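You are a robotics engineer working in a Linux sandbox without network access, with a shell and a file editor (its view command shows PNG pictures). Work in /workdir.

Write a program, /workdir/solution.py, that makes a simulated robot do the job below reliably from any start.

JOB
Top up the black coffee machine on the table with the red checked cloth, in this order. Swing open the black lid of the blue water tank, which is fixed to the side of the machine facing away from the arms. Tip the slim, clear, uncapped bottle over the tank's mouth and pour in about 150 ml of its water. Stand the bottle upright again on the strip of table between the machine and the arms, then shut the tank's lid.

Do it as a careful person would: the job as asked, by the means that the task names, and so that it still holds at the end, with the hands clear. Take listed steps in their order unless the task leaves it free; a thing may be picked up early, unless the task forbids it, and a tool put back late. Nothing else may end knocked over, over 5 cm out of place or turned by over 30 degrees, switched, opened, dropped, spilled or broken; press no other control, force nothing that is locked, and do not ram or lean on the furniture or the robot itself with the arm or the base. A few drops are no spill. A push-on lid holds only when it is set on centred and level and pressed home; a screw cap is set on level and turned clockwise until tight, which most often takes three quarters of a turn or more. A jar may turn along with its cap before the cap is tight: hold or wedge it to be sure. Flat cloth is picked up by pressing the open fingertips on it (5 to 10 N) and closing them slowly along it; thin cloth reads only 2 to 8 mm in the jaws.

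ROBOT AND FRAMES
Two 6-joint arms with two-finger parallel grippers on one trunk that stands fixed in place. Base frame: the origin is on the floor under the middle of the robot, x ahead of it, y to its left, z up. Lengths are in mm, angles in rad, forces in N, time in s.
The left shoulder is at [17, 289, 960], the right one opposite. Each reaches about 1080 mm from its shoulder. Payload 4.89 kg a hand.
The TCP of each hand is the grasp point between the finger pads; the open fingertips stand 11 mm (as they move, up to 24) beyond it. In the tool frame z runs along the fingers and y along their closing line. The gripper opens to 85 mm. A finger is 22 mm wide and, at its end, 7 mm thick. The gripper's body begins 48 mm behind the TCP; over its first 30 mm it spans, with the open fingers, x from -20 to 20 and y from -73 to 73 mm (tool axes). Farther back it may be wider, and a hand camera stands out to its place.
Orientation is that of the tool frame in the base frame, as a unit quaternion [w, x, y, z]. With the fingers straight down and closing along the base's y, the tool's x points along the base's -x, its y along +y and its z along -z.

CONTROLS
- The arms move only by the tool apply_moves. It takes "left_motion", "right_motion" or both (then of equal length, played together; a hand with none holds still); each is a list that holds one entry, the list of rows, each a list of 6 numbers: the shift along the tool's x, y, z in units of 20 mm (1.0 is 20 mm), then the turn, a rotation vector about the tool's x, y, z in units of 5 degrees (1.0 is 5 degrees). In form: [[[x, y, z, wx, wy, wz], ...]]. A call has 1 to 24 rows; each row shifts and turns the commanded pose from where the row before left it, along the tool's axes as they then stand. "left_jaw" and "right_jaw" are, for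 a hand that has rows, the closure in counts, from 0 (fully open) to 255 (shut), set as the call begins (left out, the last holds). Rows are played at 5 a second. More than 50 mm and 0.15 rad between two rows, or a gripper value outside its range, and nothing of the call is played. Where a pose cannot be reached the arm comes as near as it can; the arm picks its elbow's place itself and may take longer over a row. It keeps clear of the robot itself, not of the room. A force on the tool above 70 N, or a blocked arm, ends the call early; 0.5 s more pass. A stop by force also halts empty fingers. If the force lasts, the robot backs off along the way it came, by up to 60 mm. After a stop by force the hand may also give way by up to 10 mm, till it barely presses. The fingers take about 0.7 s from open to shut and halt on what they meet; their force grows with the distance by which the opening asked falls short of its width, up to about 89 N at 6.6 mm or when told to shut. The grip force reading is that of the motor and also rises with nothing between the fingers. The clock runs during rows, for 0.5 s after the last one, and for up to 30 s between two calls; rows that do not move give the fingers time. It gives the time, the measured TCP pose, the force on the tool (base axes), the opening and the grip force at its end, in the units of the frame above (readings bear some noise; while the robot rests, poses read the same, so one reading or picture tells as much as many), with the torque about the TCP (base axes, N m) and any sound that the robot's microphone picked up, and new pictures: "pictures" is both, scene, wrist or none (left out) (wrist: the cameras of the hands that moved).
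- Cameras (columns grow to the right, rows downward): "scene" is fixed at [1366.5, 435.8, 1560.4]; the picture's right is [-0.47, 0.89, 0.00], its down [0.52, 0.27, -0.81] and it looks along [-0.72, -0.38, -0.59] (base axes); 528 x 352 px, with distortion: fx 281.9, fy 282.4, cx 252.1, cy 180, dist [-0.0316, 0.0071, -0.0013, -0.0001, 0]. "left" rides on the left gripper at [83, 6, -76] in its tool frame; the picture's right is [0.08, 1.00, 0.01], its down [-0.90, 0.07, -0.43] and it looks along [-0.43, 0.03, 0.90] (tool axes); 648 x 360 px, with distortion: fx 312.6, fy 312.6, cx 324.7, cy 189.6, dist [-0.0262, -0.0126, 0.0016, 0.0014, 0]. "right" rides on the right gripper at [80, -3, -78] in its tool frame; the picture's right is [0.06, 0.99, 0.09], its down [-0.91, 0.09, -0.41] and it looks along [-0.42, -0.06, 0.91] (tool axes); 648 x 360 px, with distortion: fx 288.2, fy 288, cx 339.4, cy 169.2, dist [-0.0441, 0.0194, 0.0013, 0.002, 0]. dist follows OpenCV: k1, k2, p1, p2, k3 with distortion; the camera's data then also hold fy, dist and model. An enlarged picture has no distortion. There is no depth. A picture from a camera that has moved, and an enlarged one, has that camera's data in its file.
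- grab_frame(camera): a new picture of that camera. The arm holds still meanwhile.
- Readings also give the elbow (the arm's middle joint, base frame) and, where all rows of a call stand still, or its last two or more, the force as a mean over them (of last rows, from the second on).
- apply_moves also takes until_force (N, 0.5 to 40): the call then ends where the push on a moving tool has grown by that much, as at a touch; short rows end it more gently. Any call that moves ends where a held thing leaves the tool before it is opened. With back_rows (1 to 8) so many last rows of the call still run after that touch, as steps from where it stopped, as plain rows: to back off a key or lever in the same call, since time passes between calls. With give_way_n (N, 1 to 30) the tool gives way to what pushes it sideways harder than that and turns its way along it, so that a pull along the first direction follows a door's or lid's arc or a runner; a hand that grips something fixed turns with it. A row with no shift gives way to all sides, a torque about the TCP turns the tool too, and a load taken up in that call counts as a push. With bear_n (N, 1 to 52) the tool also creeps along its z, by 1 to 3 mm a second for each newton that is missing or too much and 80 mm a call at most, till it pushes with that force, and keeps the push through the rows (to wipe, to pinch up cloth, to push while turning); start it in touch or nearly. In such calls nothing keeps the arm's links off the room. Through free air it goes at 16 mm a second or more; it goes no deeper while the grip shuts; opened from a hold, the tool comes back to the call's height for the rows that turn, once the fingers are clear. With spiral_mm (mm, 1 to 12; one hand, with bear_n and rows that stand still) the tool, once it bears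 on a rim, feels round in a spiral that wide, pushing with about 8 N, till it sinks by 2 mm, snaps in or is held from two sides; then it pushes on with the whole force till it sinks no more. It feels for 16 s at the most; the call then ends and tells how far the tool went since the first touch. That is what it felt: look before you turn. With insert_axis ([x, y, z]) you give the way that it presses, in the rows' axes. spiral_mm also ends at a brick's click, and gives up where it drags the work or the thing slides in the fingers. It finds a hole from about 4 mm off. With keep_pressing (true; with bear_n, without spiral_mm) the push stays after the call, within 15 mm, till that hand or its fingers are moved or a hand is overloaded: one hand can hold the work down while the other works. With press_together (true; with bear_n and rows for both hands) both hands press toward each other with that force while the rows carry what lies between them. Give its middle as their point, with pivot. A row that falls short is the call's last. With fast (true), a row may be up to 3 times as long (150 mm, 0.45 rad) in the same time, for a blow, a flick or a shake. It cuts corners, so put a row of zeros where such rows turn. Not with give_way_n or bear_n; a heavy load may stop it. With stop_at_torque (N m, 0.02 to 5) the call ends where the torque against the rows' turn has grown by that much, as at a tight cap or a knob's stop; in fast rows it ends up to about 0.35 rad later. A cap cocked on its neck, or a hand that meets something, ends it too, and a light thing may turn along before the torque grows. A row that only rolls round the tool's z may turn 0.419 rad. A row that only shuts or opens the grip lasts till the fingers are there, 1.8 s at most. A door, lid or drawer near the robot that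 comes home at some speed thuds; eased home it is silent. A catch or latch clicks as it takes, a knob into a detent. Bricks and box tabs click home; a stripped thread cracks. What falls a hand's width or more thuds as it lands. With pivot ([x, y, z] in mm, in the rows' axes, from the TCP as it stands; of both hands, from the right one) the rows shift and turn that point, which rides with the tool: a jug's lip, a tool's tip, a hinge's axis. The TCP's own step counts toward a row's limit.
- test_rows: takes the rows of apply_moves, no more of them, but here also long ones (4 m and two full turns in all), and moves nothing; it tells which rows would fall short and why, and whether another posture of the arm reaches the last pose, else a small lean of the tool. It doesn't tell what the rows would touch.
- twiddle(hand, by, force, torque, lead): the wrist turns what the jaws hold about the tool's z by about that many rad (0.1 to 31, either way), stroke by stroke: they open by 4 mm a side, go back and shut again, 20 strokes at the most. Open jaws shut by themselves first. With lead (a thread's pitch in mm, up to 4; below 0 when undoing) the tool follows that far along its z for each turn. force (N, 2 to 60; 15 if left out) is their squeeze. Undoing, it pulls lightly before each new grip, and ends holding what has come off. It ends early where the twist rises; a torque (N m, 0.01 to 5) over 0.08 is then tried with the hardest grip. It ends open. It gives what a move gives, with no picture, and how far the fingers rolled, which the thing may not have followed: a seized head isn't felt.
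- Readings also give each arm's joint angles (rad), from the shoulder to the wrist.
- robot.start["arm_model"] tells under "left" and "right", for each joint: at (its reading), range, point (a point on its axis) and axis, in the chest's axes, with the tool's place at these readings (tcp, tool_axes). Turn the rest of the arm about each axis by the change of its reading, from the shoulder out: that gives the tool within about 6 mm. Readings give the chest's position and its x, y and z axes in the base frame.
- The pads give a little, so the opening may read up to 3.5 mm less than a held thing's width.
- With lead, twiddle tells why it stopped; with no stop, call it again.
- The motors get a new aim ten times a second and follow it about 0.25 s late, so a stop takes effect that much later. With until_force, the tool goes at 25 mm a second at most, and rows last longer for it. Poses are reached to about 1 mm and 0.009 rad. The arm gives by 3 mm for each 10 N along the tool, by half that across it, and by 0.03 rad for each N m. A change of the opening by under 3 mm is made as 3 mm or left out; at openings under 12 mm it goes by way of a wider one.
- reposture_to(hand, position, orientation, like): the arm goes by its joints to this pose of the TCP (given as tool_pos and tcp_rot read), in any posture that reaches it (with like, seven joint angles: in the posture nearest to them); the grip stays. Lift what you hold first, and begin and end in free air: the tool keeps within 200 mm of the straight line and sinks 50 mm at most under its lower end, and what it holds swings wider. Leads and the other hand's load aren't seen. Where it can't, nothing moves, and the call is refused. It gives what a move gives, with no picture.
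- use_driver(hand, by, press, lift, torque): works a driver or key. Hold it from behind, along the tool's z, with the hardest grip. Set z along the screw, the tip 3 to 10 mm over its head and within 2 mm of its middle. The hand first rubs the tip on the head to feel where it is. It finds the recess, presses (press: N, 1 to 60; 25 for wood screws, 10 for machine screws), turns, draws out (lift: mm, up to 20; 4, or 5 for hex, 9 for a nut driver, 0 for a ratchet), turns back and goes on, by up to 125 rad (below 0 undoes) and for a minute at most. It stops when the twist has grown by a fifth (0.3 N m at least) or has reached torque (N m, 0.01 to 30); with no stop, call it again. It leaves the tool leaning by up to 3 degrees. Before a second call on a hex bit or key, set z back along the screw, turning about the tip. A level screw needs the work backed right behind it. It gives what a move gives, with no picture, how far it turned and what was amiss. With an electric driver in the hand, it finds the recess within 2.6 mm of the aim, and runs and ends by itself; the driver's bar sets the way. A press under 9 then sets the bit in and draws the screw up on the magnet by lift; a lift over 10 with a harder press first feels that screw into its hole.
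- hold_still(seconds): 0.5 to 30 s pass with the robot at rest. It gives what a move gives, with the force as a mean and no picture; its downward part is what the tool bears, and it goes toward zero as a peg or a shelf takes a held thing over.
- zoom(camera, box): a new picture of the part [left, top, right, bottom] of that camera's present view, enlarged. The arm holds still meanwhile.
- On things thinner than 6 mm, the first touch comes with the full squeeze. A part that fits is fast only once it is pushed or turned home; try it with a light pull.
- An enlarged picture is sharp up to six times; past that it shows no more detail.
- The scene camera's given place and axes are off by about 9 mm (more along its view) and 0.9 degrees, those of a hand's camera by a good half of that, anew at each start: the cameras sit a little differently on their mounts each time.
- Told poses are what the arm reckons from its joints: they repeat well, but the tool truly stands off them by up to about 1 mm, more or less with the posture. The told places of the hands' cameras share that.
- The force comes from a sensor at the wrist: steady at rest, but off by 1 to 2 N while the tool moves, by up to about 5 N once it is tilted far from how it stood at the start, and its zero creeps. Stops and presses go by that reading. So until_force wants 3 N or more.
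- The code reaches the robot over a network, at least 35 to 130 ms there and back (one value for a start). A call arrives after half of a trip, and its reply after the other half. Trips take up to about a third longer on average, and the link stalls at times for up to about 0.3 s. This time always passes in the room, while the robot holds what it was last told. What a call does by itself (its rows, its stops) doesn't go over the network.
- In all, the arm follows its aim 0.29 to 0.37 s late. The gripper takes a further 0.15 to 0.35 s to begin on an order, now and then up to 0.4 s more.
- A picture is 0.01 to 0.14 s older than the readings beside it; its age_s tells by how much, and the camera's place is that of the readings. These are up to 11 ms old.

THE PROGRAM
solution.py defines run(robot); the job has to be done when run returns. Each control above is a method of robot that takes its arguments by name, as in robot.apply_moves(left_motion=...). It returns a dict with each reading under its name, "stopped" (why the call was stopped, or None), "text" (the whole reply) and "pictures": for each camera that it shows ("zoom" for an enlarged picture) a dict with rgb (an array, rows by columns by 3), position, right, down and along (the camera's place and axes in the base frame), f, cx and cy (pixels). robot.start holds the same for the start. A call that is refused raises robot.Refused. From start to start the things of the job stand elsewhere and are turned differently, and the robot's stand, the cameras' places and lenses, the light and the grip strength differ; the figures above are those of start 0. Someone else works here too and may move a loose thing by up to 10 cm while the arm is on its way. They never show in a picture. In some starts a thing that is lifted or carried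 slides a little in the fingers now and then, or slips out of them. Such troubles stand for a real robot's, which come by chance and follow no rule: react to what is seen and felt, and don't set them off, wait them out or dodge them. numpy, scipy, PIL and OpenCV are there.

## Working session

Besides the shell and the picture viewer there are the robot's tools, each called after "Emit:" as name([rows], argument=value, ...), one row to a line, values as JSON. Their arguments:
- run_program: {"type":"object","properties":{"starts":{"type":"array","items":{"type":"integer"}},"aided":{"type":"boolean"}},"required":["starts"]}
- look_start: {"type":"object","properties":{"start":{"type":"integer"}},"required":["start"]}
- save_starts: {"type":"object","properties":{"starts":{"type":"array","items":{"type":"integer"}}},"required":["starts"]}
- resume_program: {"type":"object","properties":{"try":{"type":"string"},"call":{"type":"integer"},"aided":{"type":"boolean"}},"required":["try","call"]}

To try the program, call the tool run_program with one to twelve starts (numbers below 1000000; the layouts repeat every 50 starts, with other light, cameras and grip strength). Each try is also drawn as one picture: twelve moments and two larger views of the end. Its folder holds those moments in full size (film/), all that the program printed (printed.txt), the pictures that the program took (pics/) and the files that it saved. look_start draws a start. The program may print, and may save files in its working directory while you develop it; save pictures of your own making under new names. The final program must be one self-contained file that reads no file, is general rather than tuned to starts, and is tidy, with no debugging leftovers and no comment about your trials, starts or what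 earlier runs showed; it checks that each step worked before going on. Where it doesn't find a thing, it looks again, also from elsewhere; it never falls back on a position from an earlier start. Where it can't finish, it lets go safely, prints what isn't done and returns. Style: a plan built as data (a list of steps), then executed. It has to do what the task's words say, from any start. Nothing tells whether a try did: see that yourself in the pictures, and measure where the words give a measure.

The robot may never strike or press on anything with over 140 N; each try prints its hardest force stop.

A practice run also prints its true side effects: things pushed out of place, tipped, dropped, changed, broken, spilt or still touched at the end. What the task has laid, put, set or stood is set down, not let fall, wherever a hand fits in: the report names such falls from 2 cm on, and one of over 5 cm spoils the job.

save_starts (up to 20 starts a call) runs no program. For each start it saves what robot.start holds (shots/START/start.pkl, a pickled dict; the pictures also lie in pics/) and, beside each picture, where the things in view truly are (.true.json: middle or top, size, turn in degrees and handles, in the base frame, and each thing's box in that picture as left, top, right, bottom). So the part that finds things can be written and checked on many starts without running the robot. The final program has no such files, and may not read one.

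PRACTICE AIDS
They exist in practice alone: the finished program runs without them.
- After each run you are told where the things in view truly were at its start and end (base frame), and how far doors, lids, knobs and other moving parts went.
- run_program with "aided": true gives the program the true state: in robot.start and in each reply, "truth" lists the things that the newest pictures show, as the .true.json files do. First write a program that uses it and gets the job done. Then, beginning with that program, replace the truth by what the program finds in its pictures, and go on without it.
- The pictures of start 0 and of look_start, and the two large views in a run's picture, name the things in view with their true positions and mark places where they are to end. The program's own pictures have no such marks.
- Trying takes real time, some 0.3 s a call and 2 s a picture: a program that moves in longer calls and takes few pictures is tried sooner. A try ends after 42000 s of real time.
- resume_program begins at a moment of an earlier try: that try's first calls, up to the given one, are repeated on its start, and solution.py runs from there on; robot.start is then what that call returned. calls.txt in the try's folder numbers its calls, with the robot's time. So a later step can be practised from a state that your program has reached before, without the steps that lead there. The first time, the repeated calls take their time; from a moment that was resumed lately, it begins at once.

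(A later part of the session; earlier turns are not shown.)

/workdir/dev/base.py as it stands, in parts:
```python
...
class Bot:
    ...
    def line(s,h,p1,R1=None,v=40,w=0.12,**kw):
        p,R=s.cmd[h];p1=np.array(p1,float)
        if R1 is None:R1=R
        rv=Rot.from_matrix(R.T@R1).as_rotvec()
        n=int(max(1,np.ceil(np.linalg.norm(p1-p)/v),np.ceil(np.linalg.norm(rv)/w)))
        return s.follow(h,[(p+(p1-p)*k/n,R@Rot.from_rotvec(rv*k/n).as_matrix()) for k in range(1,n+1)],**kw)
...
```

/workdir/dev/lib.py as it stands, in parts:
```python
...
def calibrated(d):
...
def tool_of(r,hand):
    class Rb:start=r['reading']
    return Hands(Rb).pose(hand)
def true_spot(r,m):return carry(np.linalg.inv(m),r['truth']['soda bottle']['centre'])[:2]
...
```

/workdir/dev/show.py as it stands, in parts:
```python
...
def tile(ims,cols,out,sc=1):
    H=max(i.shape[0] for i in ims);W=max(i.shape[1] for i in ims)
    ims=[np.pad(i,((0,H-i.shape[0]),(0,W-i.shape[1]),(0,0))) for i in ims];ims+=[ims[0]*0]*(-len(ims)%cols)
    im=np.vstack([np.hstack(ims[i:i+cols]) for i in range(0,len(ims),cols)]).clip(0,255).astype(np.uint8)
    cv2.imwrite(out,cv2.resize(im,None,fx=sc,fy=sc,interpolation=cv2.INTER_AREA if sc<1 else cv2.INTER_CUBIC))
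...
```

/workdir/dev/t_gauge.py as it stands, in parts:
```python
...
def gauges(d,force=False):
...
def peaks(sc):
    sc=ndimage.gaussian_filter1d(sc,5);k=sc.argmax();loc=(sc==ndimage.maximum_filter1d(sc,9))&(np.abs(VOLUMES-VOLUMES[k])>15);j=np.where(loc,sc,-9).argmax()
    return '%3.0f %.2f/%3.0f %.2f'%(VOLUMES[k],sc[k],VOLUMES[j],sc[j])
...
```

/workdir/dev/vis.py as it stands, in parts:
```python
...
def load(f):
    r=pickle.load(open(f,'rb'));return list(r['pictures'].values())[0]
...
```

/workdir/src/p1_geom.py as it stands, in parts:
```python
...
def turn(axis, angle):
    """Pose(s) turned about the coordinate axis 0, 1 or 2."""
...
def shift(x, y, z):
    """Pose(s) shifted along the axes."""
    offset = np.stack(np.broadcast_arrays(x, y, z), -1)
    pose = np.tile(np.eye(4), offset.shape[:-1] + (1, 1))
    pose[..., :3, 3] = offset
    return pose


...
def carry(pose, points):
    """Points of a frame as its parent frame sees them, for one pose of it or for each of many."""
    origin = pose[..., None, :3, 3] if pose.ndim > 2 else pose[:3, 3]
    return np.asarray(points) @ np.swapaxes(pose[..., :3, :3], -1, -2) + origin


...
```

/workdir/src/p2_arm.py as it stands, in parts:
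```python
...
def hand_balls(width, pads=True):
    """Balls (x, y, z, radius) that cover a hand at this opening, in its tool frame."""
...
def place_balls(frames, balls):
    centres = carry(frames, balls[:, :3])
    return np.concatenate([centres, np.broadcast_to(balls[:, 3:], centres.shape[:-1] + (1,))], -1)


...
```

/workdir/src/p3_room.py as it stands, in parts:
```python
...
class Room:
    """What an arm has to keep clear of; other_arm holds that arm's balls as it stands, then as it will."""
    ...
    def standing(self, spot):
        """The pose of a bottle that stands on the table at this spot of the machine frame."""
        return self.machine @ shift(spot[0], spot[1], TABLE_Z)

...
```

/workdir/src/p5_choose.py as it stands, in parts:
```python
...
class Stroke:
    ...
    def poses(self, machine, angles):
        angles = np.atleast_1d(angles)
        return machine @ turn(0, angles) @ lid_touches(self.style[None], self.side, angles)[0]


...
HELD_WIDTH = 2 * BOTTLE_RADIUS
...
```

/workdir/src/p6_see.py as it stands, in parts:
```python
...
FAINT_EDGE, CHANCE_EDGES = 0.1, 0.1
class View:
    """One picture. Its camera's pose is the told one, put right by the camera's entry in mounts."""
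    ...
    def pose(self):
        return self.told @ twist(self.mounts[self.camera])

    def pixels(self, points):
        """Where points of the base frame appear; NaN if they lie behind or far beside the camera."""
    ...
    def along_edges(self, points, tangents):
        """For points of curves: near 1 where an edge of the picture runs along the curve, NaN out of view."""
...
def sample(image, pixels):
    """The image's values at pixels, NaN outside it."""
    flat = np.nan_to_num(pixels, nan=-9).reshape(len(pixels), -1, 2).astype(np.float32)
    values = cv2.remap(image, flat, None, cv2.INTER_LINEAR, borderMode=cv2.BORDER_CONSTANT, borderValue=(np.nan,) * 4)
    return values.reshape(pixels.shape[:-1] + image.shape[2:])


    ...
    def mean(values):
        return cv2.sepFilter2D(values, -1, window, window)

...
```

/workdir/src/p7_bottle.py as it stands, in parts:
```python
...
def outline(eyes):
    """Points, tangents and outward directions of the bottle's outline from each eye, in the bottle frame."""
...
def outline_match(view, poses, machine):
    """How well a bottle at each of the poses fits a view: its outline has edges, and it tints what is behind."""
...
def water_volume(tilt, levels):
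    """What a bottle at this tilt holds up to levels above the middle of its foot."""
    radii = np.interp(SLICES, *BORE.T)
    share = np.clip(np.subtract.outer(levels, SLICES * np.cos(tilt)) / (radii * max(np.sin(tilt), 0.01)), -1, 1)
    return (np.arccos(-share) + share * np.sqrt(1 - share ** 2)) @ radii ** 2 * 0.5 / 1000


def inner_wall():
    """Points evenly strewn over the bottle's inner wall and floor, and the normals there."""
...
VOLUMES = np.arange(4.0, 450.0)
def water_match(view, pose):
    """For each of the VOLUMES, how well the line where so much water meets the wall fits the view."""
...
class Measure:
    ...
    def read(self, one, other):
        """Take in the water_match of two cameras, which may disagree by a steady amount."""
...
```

View /tmp/a.png

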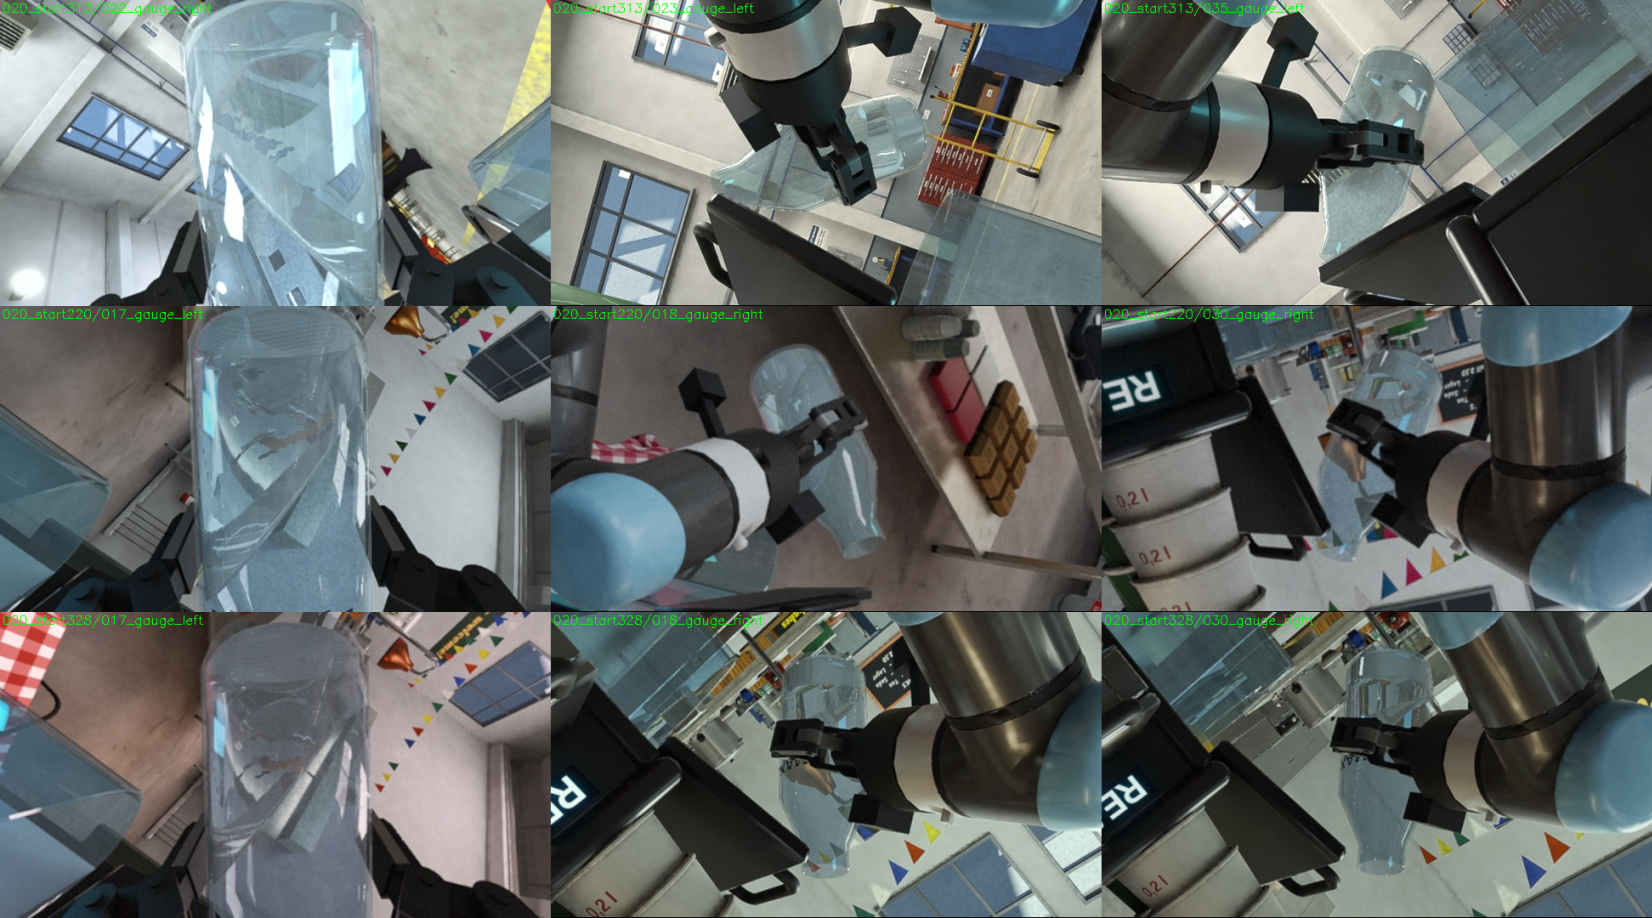

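```bash
cd /workdir/dev; export OMP_NUM_THREADS=1 OPENBLAS_NUM_THREADS=1; cat > t_stand.py <<'E'
from t_gauge import *
import re
for d in sorted(glob.glob('../runs/020_*')):
    m,mo=pickle.load(open(d+'/cal.pk','rb'));o=[];L=re.findall(r'left (\d+)\.0 poured (\d+)',open(d+'/log.txt').read());W=[[]]
    for f in sorted(glob.glob(d+'/0*.pkl')):
        if 'gauge' in f and len(W)==1:W.append([])
        if 'bottle' not in f:continue
        r=pickle.load(open(f,'rb'));v=View(r['camera'],r['picture'],mo);W[-1].append(water_match(v,Room(m).standing(true_spot(r,m))))
    print(d[-3:],L[0][0],L[-1])
    for w in W:print('    ',peaks(np.mean(w,0)),'::',' | '.join(peaks(x)[:8] for x in w))
E
python t_stand.py
```

```text
220 268 ('121', '154')
     270 0.23/  4 0.12 ::  21 0.17 | 266 0.24 | 269 0.25 | 270 0.29
       4 0.21/125 0.11 ::   4 0.21
301 234 ('81', '154')
     231 0.18/  4 0.07 :: 219 0.16 | 235 0.25 | 226 0.29 | 224 0.38 | 227 0.33 |   4 0.16 | 229 0.13 |   4 0.12 |   4 0.11
      76 0.20/315 0.12 ::  76 0.20
303 214 ('61', '153')
     214 0.19/ 21 0.13 :: 220 0.27 | 213 0.15 | 213 0.20 | 206 0.17
      43 0.15/ 78 0.15 ::  43 0.15
309 265 ('110', '153')
     257 0.19/ 25 0.16 :: 268 0.28 |  25 0.23 | 256 0.19 | 251 0.14
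     102 0.15/127 0.09 :: 102 0.15
311 250 ('95', '156')
     249 0.15/ 75 0.07 :: 255 0.13 | 243 0.15 | 250 0.17 |  74 0.16
      33 0.14/ 74 0.13 ::  33 0.14
313 271 ('112', '161')
     275 0.22/  4 0.11 :: 256 0.17 | 261 0.31 | 273 0.29 | 277 0.33 | 275 0.23 |   4 0.18 | 278 0.26 | 275 0.23 |   4 0.18
     109 0.25/215 0.16 :: 109 0.25
314 274 ('138', '150')
       4 0.10/223 0.10 ::   4 0.19 | 221 0.16 | 224 0.09 | 224 0.12
     118 0.15/  4 0.14 :: 118 0.15
319 213 ('68', '146')
     218 0.19/ 14 0.12 ::   4 0.23 | 215 0.18 | 216 0.24 | 219 0.19
      87 0.20/ 49 0.18 ::  87 0.20
322 213 ('63', '147')
     199 0.14/218 0.12 :: 199 0.14 |   4 0.15 | 196 0.14 |  55 0.20
      39 0.17/225 0.05 ::  39 0.17
325 234 ('86', '148')
     237 0.24/ 10 0.13 :: 228 0.21 |  27 0.24 | 236 0.38 | 237 0.40 | 239 0.25 | 219 0.21 | 229 0.21 | 245 0.23 | 248 0.29
      83 0.13/ 15 0.09 ::  21 0.17 |  31 0.21 |  89 0.20 |  83 0.12 |  82 0.11 |   4 0.16
326 261 ('112', '148')
     246 0.16/ 25 0.10 :: 257 0.18 | 242 0.16 | 245 0.17 | 242 0.19
      49 0.17/102 0.14 ::  49 0.17
328 274 ('130', '161')
     228 0.17/  4 0.11 ::   4 0.22 |   4 0.13 | 226 0.22 | 230 0.17
       4 0.17/128 0.10 ::   4 0.17
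```

```bash
cd /workdir/dev; export OMP_NUM_THREADS=1 OPENBLAS_NUM_THREADS=1; cat > v_stand.py <<'E'
from t_gauge import *
ims=[]
for s in sys.argv[1:]:
    d='../runs/'+s;m,mo=pickle.load(open(d+'/cal.pk','rb'))
    F=sorted(glob.glob(d+'/0*bottle*.pkl'));F=F[:4]+F[-1:]
    for f in F:
        r=pickle.load(open(f,'rb'));v=View(r['camera'],r['picture'],mo);P=Room(m).standing(true_spot(r,m));e=carry(np.linalg.inv(P),v.pose[:3,3]);b=np.arctan2(e[1],e[0])
        a,z=np.meshgrid(np.linspace(-44,44,300),np.linspace(125,-5,440));x=np.sqrt(np.maximum(36.2**2-a**2,0))
        im=np.nan_to_num(sample(v.rgb,v.pixels(carry(P@turn(2,b),np.stack([x,a,z],-1)))))[...,::-1].copy();im=((im-np.percentile(im,2))/(np.percentile(im,98)-np.percentile(im,2))*255).clip(0,255).astype(np.uint8)
        L=np.arange(0,130,.1);V=water_volume(0,L)
        for k in range(50,351,50):y=int((125-np.interp(k,V,L))/130*440);cv2.line(im,(145,y),(155,y),(0,255,0));cv2.putText(im,str(k),(158,y+3),0,.35,(0,255,0))
        cv2.putText(im,'%s d%.0f z%.0f'%(s[-3:],np.hypot(*e[:2]),e[2]),(2,14),0,.5,(0,255,255));ims.append(im)
tile(ims,5,'/tmp/a.png')
E
python v_stand.py 020_start328 020_start314; grep WATER ../runs/020_start314/log.txt
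```

```text
WATER [272. 223.] [0.13 0.01] left 274.0 poured 0.0 tilt 0.0 extra 0.0
WATER [209. 188.] [0.19 0.03] left 214.0 poured 61.0 tilt 89.4 extra 0.0
WATER [148. 189.] [0.22 0.06] left 154.0 poured 122.0 tilt 92.7 extra 0.0
WATER [121. 156.] [0.19 0.05] left 138.0 poured 150.0 tilt 94.8 extra 0.0
```

View /tmp/a.png

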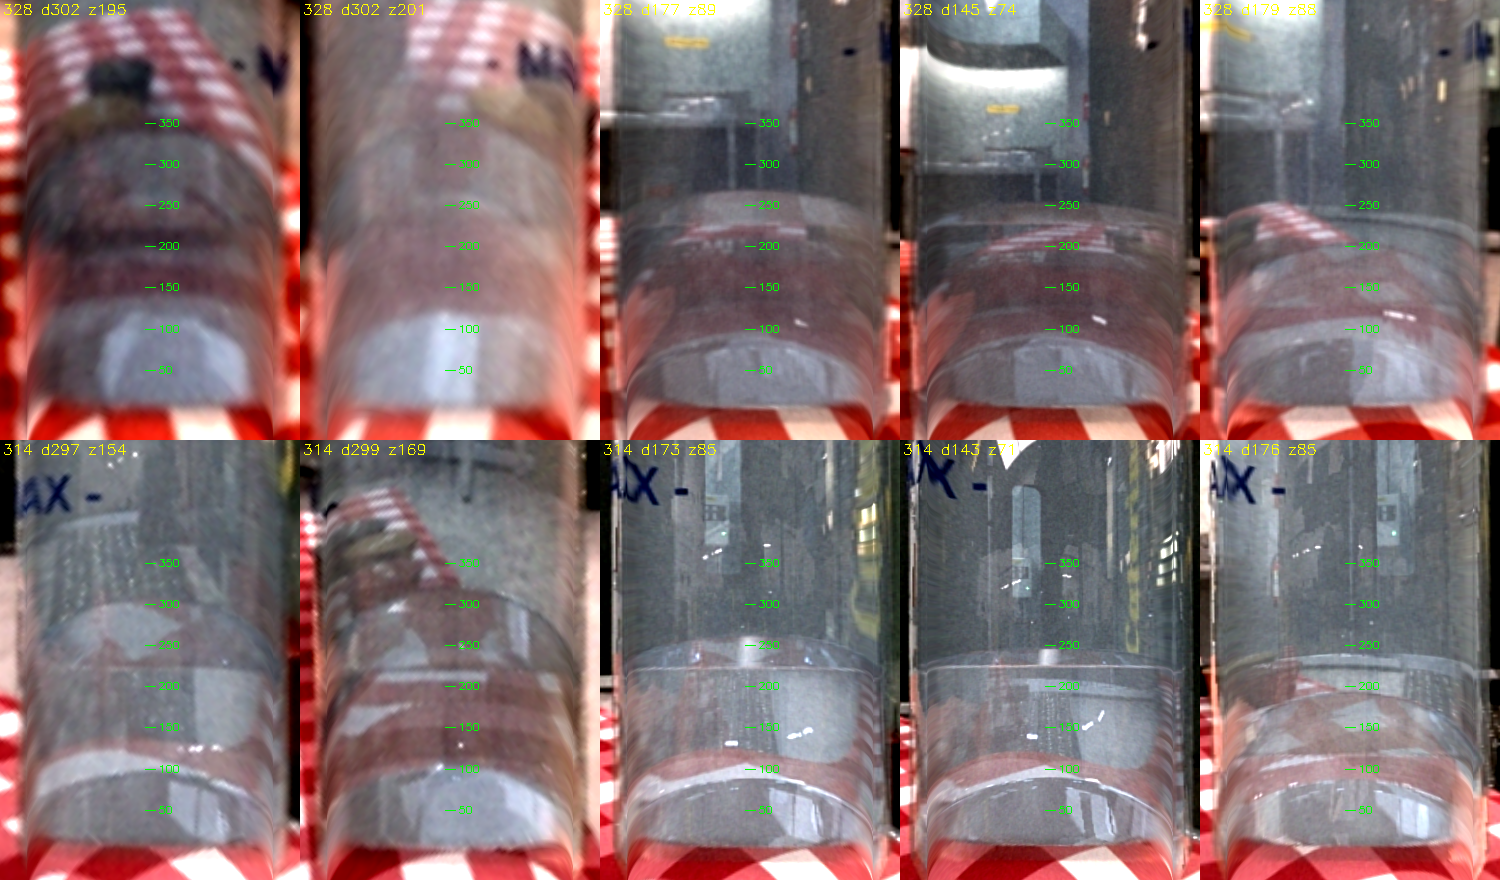

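```bash
cd /workdir/dev; export OMP_NUM_THREADS=1 OPENBLAS_NUM_THREADS=1; cat /tmp/m1.txt | cut -c1-220; ls ../runs/*/gauges.pk | wc -l; for d in ../runs/017* ../runs/019* ../runs/020*; do echo -n "${d:8} "; grep -E "grip [0-9-]" $d/log.txt | sed -n '1p;$p' | sed -E 's/.*err (\[[^]]*\]) first (\[[^]]*\]).*/e\1 t\2/' | tr -s ' ' | tr '\n' ' '; echo; done; (python t_gauge.py ../runs/020_* > /tmp/g20.txt 2>&1 &)
```

```text
25 33s 1240 -2.37 0.46 l90/25d[-195.   83.] r90/25d*[-195.   83.] l90/25d[-120. -317.] tip 0.93 watch b-55 d491 down12 l90/25d[-120. -317.] -1.81 0.90 | ok 
18
017_start101 
017_start103 
017_start105 
017_start106 
017_start108 
017_start110 
017_start111 
017_start112 
017_start113 
017_start114 
017_start118 
017_start125 
019_start201 e[-2.55 0.56 2.14 -0.18] t[-0.54 0. -0.37 -0.17] e[-3.07 -0.6 1.78 -0.23] t[ 1.42 -0.97 -0.6 -0.32] 
019_start202 e[-1.42 -0.55 0.55 -0.64] t[ 1.57 0.28 -0.08 -0.97] e[ 0.51 -0.53 0.16 -0.47] t[ 1.41 0.09 -3.96 -4.55] 
019_start204 e[-2.58 -1.57 -0.07 0.04] t[-0.62 -1.26 -0.53 0.34] e[-2.58 -1.11 0.11 -0.12] t[-0.71 -1.01 -0.6 0.36] 
019_start207 e[-3.09 1.29 -0.85 0.29] t[ -0.54 -0.11 -22.52 -0.05] e[-3.47 1.66 -2.15 0.34] t[ 0.87 0.34 -23.29 -0.83] 
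019_start213 e[-3.43 -0.29 -4.88 -0.59] t[-2.42 -0.04 -4.97 -0.76] e[-1.07 -1.03 -2.97 -0.73] t[-2.11 -0.03 -4.02 -0.77] 
019_start216 e[-2.83 -0.83 -1.01 -0.7 ] t[-0.4 0.74 -0.21 -0.59] e[-3.94 -1.53 -1.67 0.37] t[-0.42 0.71 -0.15 0.37] 
019_start217 e[ 1.28 -1.18 -0.02 0.03] t[ 0.8 -0.19 -0.37 -0.05] e[ 1.32 -1.02 -1.25 0.56] t[ 1.08 -0.12 -1.2 0.2 ] 
019_start219 e[-3.07 1.67 -1.8 -0.9 ] t[-2.26 1.48 -0.43 -0.8 ] e[-2.29 1.79 -1.91 -0.83] t[-0.08 2.12 -0.07 -0.01] 
019_start220 e[-0.63 -0.21 -2.42 -0.1 ] t[ 0.75 0.26 -1.62 -0.1 ] e[-0.33 -0.53 -1.71 -0.01] t[ 1.16 -0.19 -1.23 0.17] 
019_start225 e[-0.12 -0.55 -1.46 0.21] t[ 1.57 -0.23 -2.48 0.07] e[-3.05 -0.18 -2.75 -0.25] t[ -8.5 0. -13.21 -0.15] 
019_start228 e[-3.6 -0.77 0.28 -0.67] t[ -0.85 0.09 -25.94 0.03] e[ 0.16 0.84 -0.76 -0.07] t[ -1.18 0.78 -26.18 0.45] 
019_start229 e[ 1.08 0.45 -0.95 0.02] t[ 0.21 -0.17 0.11 0.03] e[ 1.99 0.48 -0.68 0.17] t[ 0.57 -0.26 -0.39 -0.1 ] 
020_start220 e[-1.69 -1.05 -1.2 -0.01] t[-0.56 -0.57 -1.06 0.09] e[-5.94 -2.6 -0.12 0.19] t[-0.64 -0.46 -0.86 0.17] 
020_start301 e[ 0.01 -1.82 -2.84 0.14] t[ 3.99 -0.46 -19.54 -0.01] e[-2.31 -0.82 -3.74 -0. ] t[ 3.12 -0.38 -19.33 -0.06] 
020_start303 e[-1.52 -0.95 -0.82 -0.23] t[-0.45 -0.6 0.41 0.08] e[-0.39 -2.09 -0.38 0.4 ] t[-0.11 -0.16 0.18 -0.35] 
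020_start309 e[ 0.48 -0.61 0.06 -0.18] t[-1.15 -0.53 -0.89 -0.69] e[ 0.76 -0.14 -0.65 0.15] t[-1.37 -0.07 -1.78 -0.51] 
020_start311 e[ 1.62 0.39 0.62 -0.44] t[ 2.14 0.55 -1.13 0.17] e[-1.58 0.22 -0.22 0.23] t[ 1.6 0.13 -0.81 0.52] 
020_start313 e[-2.27 -0.68 -2.16 0.65] t[-0.68 -0.45 -2.1 0.11] e[-2.95 -0.64 0.25 -0.04] t[-0.64 -0.16 -2.69 -0.43] 
020_start314 e[-6.5 0.27 2.07 -0.4 ] t[ 1.83 0.46 -0.22 -0. ] e[-5.67 0.53 2.76 -0.4 ] t[1.62 0.19 0.17 0.38] 
020_start319 e[-5.06 -0.41 1.32 0.28] t[-3.12 -0. -0.82 0.08] e[-2.81 0.88 0.86 -0.06] t[-1.73 0.58 -0.74 -0.37] 
020_start322 e[ 0.24 -1.34 0.69 -0.49] t[ 1.66 0.16 -0.5 0.08] e[ 0.17 -1.54 1.3 -0.35] t[ 1.32 -0.17 -0.15 0.14] 
020_start325 e[-0.79 -1.74 0.17 -0.86] t[-2.64 -0.66 -0.31 -0.24] e[ 1.61 -1.06 1.92 -0.48] t[-2.94 -0.08 -0.45 -0.32] 
020_start326 e[ 0.57 -1.58 -0.18 0.61] t[ 0.87 -0.14 -2.37 0.25] e[ 0.08 -2.31 -0.7 -0.82] t[ 1.09 -0.17 -2.28 -0.06] 
020_start328 e[-3.96 -1.9 -0.06 -0.36] t[ 0.5 0.03 -1.23 0.28] e[-0.59 -0.17 -2.22 0.41] t[ 0.91 0.09 -1.61 0.65] grep: ../runs/017_start101/log.txt: No such file or directory
grep: ../runs/017_start103/log.txt: No such file or directory
grep: ../runs/017_start105/log.txt: No such file or directory
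grep: ../runs/017_start106/log.txt: No such file or directory
grep: ../runs/017_start108/log.txt: No such file or directory
grep: ../runs/017_start110/log.txt: No such file or directory
grep: ../runs/017_start111/log.txt: No such file or directory
grep: ../runs/017_start112/log.txt: No such file or directory
grep: ../runs/017_start113/log.txt: No such file or directory
grep: ../runs/017_start114/log.txt: No such file or directory
grep: ../runs/017_start118/log.txt: No such file or directory
grep: ../runs/017_start125/log.txt: No such file or directory
```

```bash
cd /workdir/dev; export OMP_NUM_THREADS=1 OPENBLAS_NUM_THREADS=1; cat > w_data.py <<'E'
from t_gauge import *
PN=inner_wall();LV=np.arange(-40,140,.25)
def parts(view,pose,balls=None):
    points,normals=carry(pose,PN[0]),PN[1]@pose[:3,:3].T;floor=PN[1][:,2]==1;normals[floor]*=-1
    tang=np.cross(normals,Z);match=view.along_edges(points.reshape(500,-1,3),tang.reshape(500,-1,3)).ravel()
    ray=view.pose[:3,3]-points;ray/=np.linalg.norm(ray,axis=1)[:,None];facing=(ray*normals).sum(1)/np.linalg.norm(normals,axis=1)
    vis=np.isfinite(match)
    if balls is not None:
        e=view.pose[:3,3];dist=np.linalg.norm(e-points,axis=1)
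        for *c,r in balls:
            c=e-np.array(c);t=ray@c;vis&=~((c@c-t*t<r*r)&(t<dist)&(t>30))
    bins=np.searchsorted(LV+.125,points[:,2]-pose[2,3]);w=np.linalg.norm(tang,axis=1);wp=np.linalg.norm(np.cross(tang,ray),axis=1)
    V=water_volume(np.arccos(min(pose[2,2],1)),LV);out=np.zeros((2,4,2,len(VOLUMES)))
    for a,ww in enumerate((w,wp)):
      for c,(lo,hi) in enumerate([(.4,2),(0,.4),(-.4,0),(-2,-.4)]):
        k=vis&(facing>lo)&(facing<=hi)
        for j,val in enumerate(((match[k]-CHANCE_EDGES)*ww[k],ww[k])):out[a,c,j]=np.interp(VOLUMES,V,ndimage.gaussian_filter1d(np.bincount(bins[k],val,len(LV))[:len(LV)].astype(float),1.5))
    return out,view.pose[2,3]-pose[2,3]-np.interp(VOLUMES,V,LV)
if __name__=='__main__':
  for d in sys.argv[1:]:
    d=d.split('runs/')[-1]
    if os.path.exists(f'../runs/{d}/parts.pk'):continue
    G=gauges(d);R,m,mo=calibrated(d);S=[[],[]];g=[];n=0
    for r in R:
        if r['tag']=='gauge':
            v=View(r['camera'],r['picture'],mo);g.append(parts(v,G[n//6]['P'][n%6],place_balls(tool_of(r,r['hand']),hand_balls(HELD_WIDTH))));n+=1
        elif r['tag'] in('find_bottle','sees_bottle') and 'soda bottle' in r['truth']:
            v=View(r['camera'],r['picture'],mo);S[n>0].append(parts(v,Room(m).standing(true_spot(r,m))))
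    pickle.dump((S,[g[k:k+6] for k in range(0,len(g),6)],G[0]['grip']),open(f'../runs/{d}/parts.pk','wb'));print(d,flush=True)
E
sleep 500; cat /tmp/m1.txt /tmp/m2.txt | cut -c1-200; wc -l /tmp/g20.txt
```

```text
25 33s 1240 -2.37 0.46 l90/25d[-195.   83.] r90/25d*[-195.   83.] l90/25d[-120. -317.] tip 0.93 watch b-55 d491 down12 l90/25d[-120. -317.] -1.81 0.90 | ok 
1 49s 1410 -0.43 0.65 l90/25d[205.   3.] r90/25d*[205.   3.] l90/25d[-195. -317.] tip 0.94 watch b131 d395 down-9 l90/25d[-195. -317.] -0.30 0.77 | ok 
13 44s 1395 -3.17 0.64 l105/25d[205.  43.] r75/13u*[205.  43.] l105/25d[-195. -317.] tip 0.94 watch b105 d443 down-7 l105/25d[-195. -317.] -3.35 0.80 | ok 
22 25s 872 -0.27 0.66 l75/19u*[-145. -317.] tip 0.87 watch b35 d448 down37 -0.66 0.72 | ok 
26 26s 862 0.42 0.63 l75/19u*[-120. -317.] tip 0.86 watch b37 d435 down26 -0.15 0.59 | ok 
5 26s 879 0.47 0.66 l75/13u*[-195. -317.] tip 0.88 watch b36 d425 down38 -0.05 0.72 | ok 
10 26s 827 0.42 0.57 l75/13u*[-120. -317.] tip 0.85 watch b34 d646 down17 -0.06 0.55 | ok 
8 31s 909 0.39 0.65 l75/19u*[-120. -317.] tip 0.88 watch b45 d434 down40 -0.59 0.60 | ok 
23 28s 830 0.39 0.64 l75/19u*[-145. -317.] tip 0.86 watch b39 d527 down24 -0.19 0.59 | ok 
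4 30s 862 -0.33 0.66 l75/19u*[-120. -317.] tip 0.84 watch b34 d365 down47 -0.65 0.62 | ok 
21 30s 907 -0.60 0.60 l75/19u*[-170. -317.] tip 0.87 watch b35 d531 down34 -0.74 0.56 | ok 
15 32s 898 0.33 0.53 l75/19u*[-195. -317.] tip 0.88 watch b35 d375 down37 -0.29 0.60 | ok 
18 28s 887 0.18 0.53 l75/5u*[-120. -317.] tip 0.79 watch b-31 d536 down0 -0.40 | ok 
16 25s 843 0.16 0.37 l75/19u*[-170. -317.] tip 0.88 watch b38 d350 down38 -0.59 0.53 | ok 
12 27s 889 0.26 0.40 l75/19u*[-147. -315.] tip 0.88 watch b45 d382 down40 -0.65 | ok 
0 40s 1021 0.62 0.52 r75/19u*[-170. -317.] tip 0.86 watch b90 d340 down30 0.89 0.41 | ok 
2 49s 965 0.61 0.38 r75/13u*[-170. -317.] tip 0.84 watch b76 d340 down29 0.88 0.09 | ok 
51 /tmp/g20.txt
```

```bash
cd /workdir/dev; export OMP_NUM_THREADS=1 OPENBLAS_NUM_THREADS=1; cat /tmp/g20.txt | awk '!s[$1]++' | cut -c1-150; ls ../runs/01[79]*/gauges.pk | cut -c9-20 | tr '\n' ' '; (python w_data.py ../runs/020* ../runs/017* ../runs/019* > /tmp/wd.txt 2>&1 &); sleep 560; cat /tmp/wd.txt | tr '\n' ' '
```

```text
220 bear  147 slant  61 dist 647 down  38 [0.3  0.58] 272 0.08/373 0.07 |  36 0.04/263 0.04
301 bear   41 slant  63 dist 567 down  -2 [0.33 0.37] 215 0.20/193 0.12 | 239 0.05/333 0.05
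303 bear   76 slant  95 dist 338 down  30 [0.24 0.51] 209 0.19/346 0.01 | 218 0.14/163 0.06
309 bear   89 slant  92 dist 361 down  31 [0.15 0.55] 267 0.24/361 0.01 | 260 0.14/ 98 0.06
311 bear   37 slant  67 dist 378 down  24 [0.17 0.63] 259 0.23/375 0.01 | 241 0.17/152 0.03
313 bear  144 slant  64 dist 421 down  -9 [0.34 0.29] 413 0.10/270 0.06 | 271 -0.01/433 -0.01
314 bear -142 slant  64 dist 480 down  -8 [0.27 0.26] 272 0.12/323 0.04 | 221 0.01/419 -0.00
319 bear -137 slant  64 dist 476 down  -1 [0.1  0.32] 203 0.18/278 -0.01 | 222 0.11/256 0.05
322 bear   36 slant  65 dist 497 down  36 [0.33 0.62] 218 0.22/395 0.01 | 213 0.20/  4 0.04
325 bear  -78 slant  61 dist 463 down  49 [0.06 0.43] 255 0.16/340 -0.00 | 218 0.22/310 0.06
326 bear   34 slant  62 dist 498 down  43 [0.43 0.68] 268 0.28/408 0.03 | 262 0.24/166 0.06
328 bear -146 slant  62 dist 564 down -12 [0.35 0.25] 278 0.14/232 0.06 | 231 0.03/272 -0.01
017_start101 017_start103 017_start105 017_start106 017_start108 017_start110 017_start111 017_start112 017_start113 017_start114 017_start118 017_start125 019_start201 019_start202 019_start207 019_start216 019_start220 019_start228 020_start220 020_start301 020_start303 020_start309 020_start311 020_start313 020_start314 020_start319 020_start322 020_start325 020_start326 020_start328 017_start101 017_start103 017_start105 017_start106 017_start108 017_start110 017_start111 017_start112 017_start113 017_start114 017_start118 017_start125 019_start201 019_start202 019_start204 019_start207 019_start213 019_start216 019_start217 019_start219 019_start220 019_start225 019_start228 019_start229 
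```

```bash
cd /workdir/dev; export OMP_NUM_THREADS=1 OPENBLAS_NUM_THREADS=1; tail -n 13 /tmp/m2.txt | cut -c1-200; cat > w_eval.py <<'E'
from t_gauge import *
D={f.split('/')[2]:pickle.load(open(f,'rb')) for f in sorted(glob.glob('../runs/*/parts.pk'))}
def prof(p,a=0,above=(1,1,1,1),below=(1,1,0,0),c=150):
    o,h=p;w=np.where(h>0,np.array(above)[:,None],np.array(below)[:,None]);return (o[a,:,0]*w).sum(0)/((o[a,:,1]*w).sum(0)+c)
def pk(sc,lo=0):
    sc=ndimage.gaussian_filter1d(sc,5);sc=np.where((VOLUMES>lo)&(VOLUMES<360),sc,-1);k=sc.argmax();loc=(np.abs(VOLUMES-VOLUMES[k])>22);j=np.where(loc,sc,-9).argmax()
    return '%3.0f %2.0f/%3.0f %2.0f'%(VOLUMES[k],sc[k]*100,VOLUMES[j],sc[j]*100)
if __name__=='__main__':
  for d,(S,G,g) in D.items():
    f=lambda L,lo=0:pk(np.mean([prof(p,1,c=80) for p in L],0),lo) if len(L) else ' '*13
    print(d[-3:],'u' if g[2,0]>0 else 'd','%4.0f'%G[0][2][1][220],'S',f(S[0],120),'H',f(G[0][0::2],120),'W',f(G[0][1::2],120),'|| S',f(S[1],30),'H',f(G[-1][0::2]),'W',f(G[-1][1::2]))
E
python w_eval.py
```

```text
3 41s 1003 0.63 0.50 r75/19u*[-195. -317.] tip 0.85 watch b74 d340 down31 0.88 0.26 | ok 
6 47s 1150 -3.17 0.53 r105/25d*[-195. -317.] tip 0.84 watch b-36 d521 down28 -3.32 0.55 | ok 
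7 26s 904 -0.32 0.42 l75/19u*[-157. -333.] tip 0.86 watch b23 d435 down28 -0.65 0.50 | ok 
9 41s 1042 0.63 0.60 r75/13u*[-170. -317.] tip 0.85 watch b103 d347 down55 0.88 0.44 | ok 
11 26s 944 -0.32 0.45 l75/19u*[-145. -317.] tip 0.88 watch b39 d340 down32 -0.87 0.51 | ok 
14 25s 927 0.62 -3.17 l90/25d*[-195. -317.] tip 0.93 watch b-146 d638 down-14 0.67 -3.32 | ok 
17 42s 1054 -3.17 0.57 r90/25d*[-170. -317.] tip 0.82 watch b-37 d591 down6 -3.32 0.60 | ok 
19 40s 948 0.46 -3.17 l75/19u*[-120. -317.] tip 0.91 watch b-130 d564 down-3 0.41 -3.33 | ok 
20 29s 961 0.65 -0.16 l90/25d*[-145. -317.] tip 0.91 watch b152 d529 down27 0.74 -0.59 | ok 
24 47s 1053 0.64 0.54 r75/13u*[-202. -313.] tip 0.84 watch b94 d367 down26 0.88 0.47 | ok 
27 40s 1019 0.63 0.58 r75/19u*[-167. -307.] tip 0.85 watch b87 d340 down30 0.88 0.55 | ok 
28 24s 946 0.62 -3.17 l90/25d*[-145. -317.] tip 0.93 watch b-146 d529 down-10 0.68 -3.35 | ok 
29 24s 911 0.11 0.44 l90/25d*[-120. -317.] tip 0.86 watch b37 d406 down31 -0.66 0.51 | ok 
101 u   75 S 275 18/298 11 H 251 12/274  6 W 287 29/359 10 || S 133 10/ 31  6 H 119 12/ 96  6 W 138 25/208  5
103 d   18 S 261 16/217  5 H 260 20/307  3 W 267 14/290  7 || S 113 13/187  5 H 116 16/146  4 W 121 15/ 81  9
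105 u   89 S 227 10/250 10 H 235 23/258  9 W 244 14/221  7 || S  99 12/ 31 11 H  85 16/ 62  5 W  97 11/ 74  6
106 d   34 S 220  8/190  6 H 219 15/242  2 W 224 19/328  7 || S  73 21/347 10 H  73 16/ 50  3 W  79 12/201  7
108 u   70 S 244 10/267  6 H 238 16/261  4 W 244 16/267  3 || S 112 14/ 89  6 H  93 12/161 -1 W  98 16/240  1
110 d   43 S 275 18/351  3 H 275 16/298  1 W 283 13/121  0 || S 127 17/297  5 H 128 15/105  4 W 123 16/146  4
111 u   84 S 246 10/223  7 H 245 18/268  9 W 245 10/289  4 || S  38 13/ 71 10 H 101 14/ 78  4 W  97  8/ 24  2
112 u   70 S 249 13/272  8 H 256 16/233  6 W 244 42/277 11 || S  94 11/ 51 10 H 112  9/ 89  3 W  93 28/ 52  5
113 d   13 S 274 12/182  6 H 272 19/241  8 W 276 11/359  3 || S 126 15/300  9 H 123 17/176  2 W 125  7/359  3
114 d  -23 S 237 13/133  4 H 244 10/284  1 W 239 11/216  3 || S  94 12/165  5 H  85 13/190  7 W  91  9/229  3
118 u   74 S 254 19/277  8 H 256 26/279 14 W 261 23/188  3 || S 103 21/126 13 H 109 19/132  6 W 114 22/137  9
125 u  109 S 245 12/182  1 H 267 20/244 15 W 245 13/268  4 || S  84 12/107 10 H 121 16/ 85 13 W  87 17/248  6
201 d    8 S 250 14/209  2 H 260 17/237  8 W 258  4/235 -0 || S               H 101 15/154  4 W 106 12/131  5
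202 u  102 S 244 20/267 10 H 245 22/268  9 W 253 12/276  8 || S               H  92 16/115  5 W 106  8/ 58  7
204 u   69 S 239 11/216  5 H 245 20/268  8 W 235 19/258 12 || S               H  82 17/ 59  2 W  96 13/ 73  6
207 d   35 S 281 18/258  6 H 279 10/348  1 W 294 14/317  9 || S               H 126 17/103  3 W 137 13/294  7
213 d    3 S 201 13/121  3 H 194 19/152  8 W 199 19/222  7 || S               H  42 10/226  2 W  44 15/357  5
216 u   82 S 203 15/226  8 H 193 16/216  5 W 223 17/246  6 || S               H  50  7/262 -0 W  69 14/ 46  9
217 d   52 S 278 21/255  7 H 274 14/251  3 W 283 18/306  8 || S               H 126 13/103  4 W 122 17/145  7
219 d   18 S 227 11/178  3 H 210 19/268  6 W 219 24/242  9 || S               H  53 16/112  4 W  59 22/142  4
220 d   -9 S 268 18/291  5 H 268 12/291  1 W 264  2/323  2 || S               H 270 13/293  2 W 275  2/346  2
225 d    2 S 204 13/181  1 H 204 19/179  8 W 198 21/221 12 || S               H  47 10/269  2 W  50 11/ 73  5
228 d    2 S 235 15/154  5 H 222 16/319  6 W 236 13/190  1 || S               H  75 14/271  4 W  73 10/ 13 -0
229 d   28 S 241 15/197  3 H 240 21/301  2 W 245 18/268  8 || S               H  89 15/112  3 W 100 15/ 77  8
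220 d  -11 S 270 18/126  5 H 272 12/214  1 W 262  8/285  6 || S 125  9/325  7 H 116 22/ 93  9 W 124  6/ 29 -0
301 d    5 S 231 14/208  9 H 215 18/192 13 W 239 11/329  7 || S  76 16/314 10 H  69  6/235  2 W  87 15/252  8
303 u   94 S 214 15/237  9 H 210 19/233 11 W 218 12/162  5 || S  43 13/ 77 12 H  59 12/ 82  2 W  23  9/ 56  7
309 u   98 S 258 15/281 10 H 267 28/290 11 W 261 13/284  8 || S 101 11/126  7 H 116 18/139  7 W  95 11/118  9
311 u   86 S 248 11/225  7 H 260 24/283  9 W 241 14/264 10 || S  36 11/ 76 10 H 113 16/ 90  9 W 100 15/ 77  6
313 d  -18 S 275 17/252  8 H 271 12/294  1 W 270  1/167 -0 || S 109 20/213 14 H 105 20/246  1 W 120 10/155  4
314 d   -3 S 223  8/121  1 H 239 10/292  6 W 220  5/345  1 || S 117 12/191  8 H 121 16/144  7 W 110  8/204  5
319 u   86 S 217 15/240  8 H 203 19/226  8 W 222 13/259  8 || S  87 15/ 49 15 H  70 13/ 47  2 W  73 15/252  7
322 u   82 S 200 12/223  9 H 217 20/194 13 W 212 17/235  9 || S  37 13/ 62 10 H  56  8/140  1 W  70  9/ 47  7
325 u  101 S 236 19/213  8 H 255 18/232  8 W 218 19/241 13 || S  83 11/ 31  5 H 104 15/ 81  3 W  70 18/ 93 10
326 u   83 S 246 13/269  9 H 268 23/245 15 W 262 21/285 12 || S  48 14/102 11 H 102 11/168  2 W 132 12/109 10
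328 d   -7 S 227 14/138  4 H 232 13/268  7 W 231  7/201  0 || S 127  8/171  6 H 133 17/268  7 W 132  9/221  4
```

```bash
cd /workdir/dev; export OMP_NUM_THREADS=1 OPENBLAS_NUM_THREADS=1; cat > t_x.py <<'E'
from t_gauge import *
def cues(view,poses):
    points,tangents,outward=outline((np.linalg.inv(poses)@view.pose)[:,:3,3]);T=tangents@np.swapaxes(poses[:,:3,:3],1,2)
    return np.array([np.nan_to_num(view.along_edges(carry(poses,points+k*outward),T)-CHANCE_EDGES).mean(1)[0] for k in np.arange(-6,4.1,1)])
A={}
for d in sorted(glob.glob('../runs/020_*')):
    m,mo=pickle.load(open(d+'/cal.pk','rb'));G=[pickle.load(open(f,'rb')) for f in sorted(glob.glob(d+'/*gauge*.pkl'))[:6]];g=G[0]['grip0']
    off=np.mean([carry(g@np.linalg.inv(tool_of(r,r['hand'])),r['truth']['soda bottle']['centre'])-[0,0,97.5] for r in G if 'soda bottle' in r['fresh']],0);off[1]=0
    V=[(View(r['camera'],r['picture'],mo),tool_of(r,r['hand'])@np.linalg.inv(g)@shift(*off)) for r in G]
    print(d[-3:],'ud'[int(g[2,0]<0)],off,'radial H',(100*np.mean([cues(v,P[None]) for v,P in V[0::2]],0)).round().astype(int),'W',(100*np.mean([cues(v,P[None]) for v,P in V[1::2]],0)).round().astype(int))
    print('      x H',(100*np.mean([outline_match(v,P@shift(np.arange(-8,11,2),0,0),m) for v,P in V[0::2]],0)).round().astype(int))
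E
python t_x.py
```

```text
220 d [-0.39  0.   -1.22] radial H [ 9 13 17 16 18 18 12  3 -3 -1 -1] W [18 18 18 24 22 21 22 23 23 24 23]
      x H [ 4  8  8 17 24 27 28 32 31 29]
301 d [  4.27   0.   -19.85] radial H [ 6  7 12 16 15 23  8 10  8 -2 -3] W [ 8 10 17 17 23 26 24 16  8  3 -3]
      x H [ 3  8 16 15 17 28 30 25 21 20]
303 u [-0.4   0.    0.37] radial H [ 5  4  3  5 10 11 10 12  1  0 -2] W [19 20 26 33 31 34 37 28 14  3  0]
      x H [ 2  3  7 12 18 25  8  8  9  5]
309 u [-0.98  0.   -1.16] radial H [1 2 3 5 7 5 8 3 1 2 2] W [22 23 26 33 34 38 39 33 18  6  3]
      x H [ 4  5  5  6 14 11  6  7  4  2]
311 u [ 2.03  0.   -0.91] radial H [ 3  1  5 10 10  8  5  6 -1 -1  0] W [23 24 30 35 39 41 43 45 37 21 10]
      x H [ 2  0  3  9 12 19 12 10  8  6]
313 d [-0.37  0.   -2.26] radial H [ 7  7 14 17 10 16 14  4 -3 -1 -1] W [14 15 17 18 14 13 13  7  3  0 -2]
      x H [ 3  3  4 14 25 26 26 22 25 27]
314 d [ 1.55  0.   -0.12] radial H [ 4 10 13 14 14 10 13  4 -2 -2 -2] W [ 6 12 14 16 17 16 17 13  6  0 -2]
      x H [ 3  5  5 16 21 17 27 26 19 13]
319 u [-2.48  0.   -1.05] radial H [0 3 6 5 3 5 2 1 1 0 0] W [13 19 23 24 22 16 19 19 15  9  3]
      x H [-1  0  3  2  2  6  9  6  3  3]
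322 u [ 1.77  0.   -0.3 ] radial H [ 0  5  6 11 14 11  7 11 -2 -2 -3] W [16 21 27 29 29 39 41 28 22 17  8]
      x H [ 1  0  6 13 17 25 19  9  7  4]
325 u [-2.53  0.   -0.09] radial H [ 0  0  0  1  4  1  0  0 -1 -1 -1] W [22 22 26 30 31 28 30 19 11  6  1]
      x H [ 0  3  2  4  5  4 10  6  3  3]
326 u [ 1.17  0.   -2.38] radial H [ 2  8 11 14 17 14 20  7 11 -1 -4] W [21 24 31 34 37 38 44 45 35 18  4]
      x H [ 3  5 13 23 31 25 28 25 18 15]
328 d [ 0.77  0.   -0.98] radial H [ 7 12 19 15 17 18 14 10  2 -1 -2] W [11 12 14 16 15 16 18 16 11  0 -2]
      x H [ 3  8 14 23 26 30 33 22 20 25]
```

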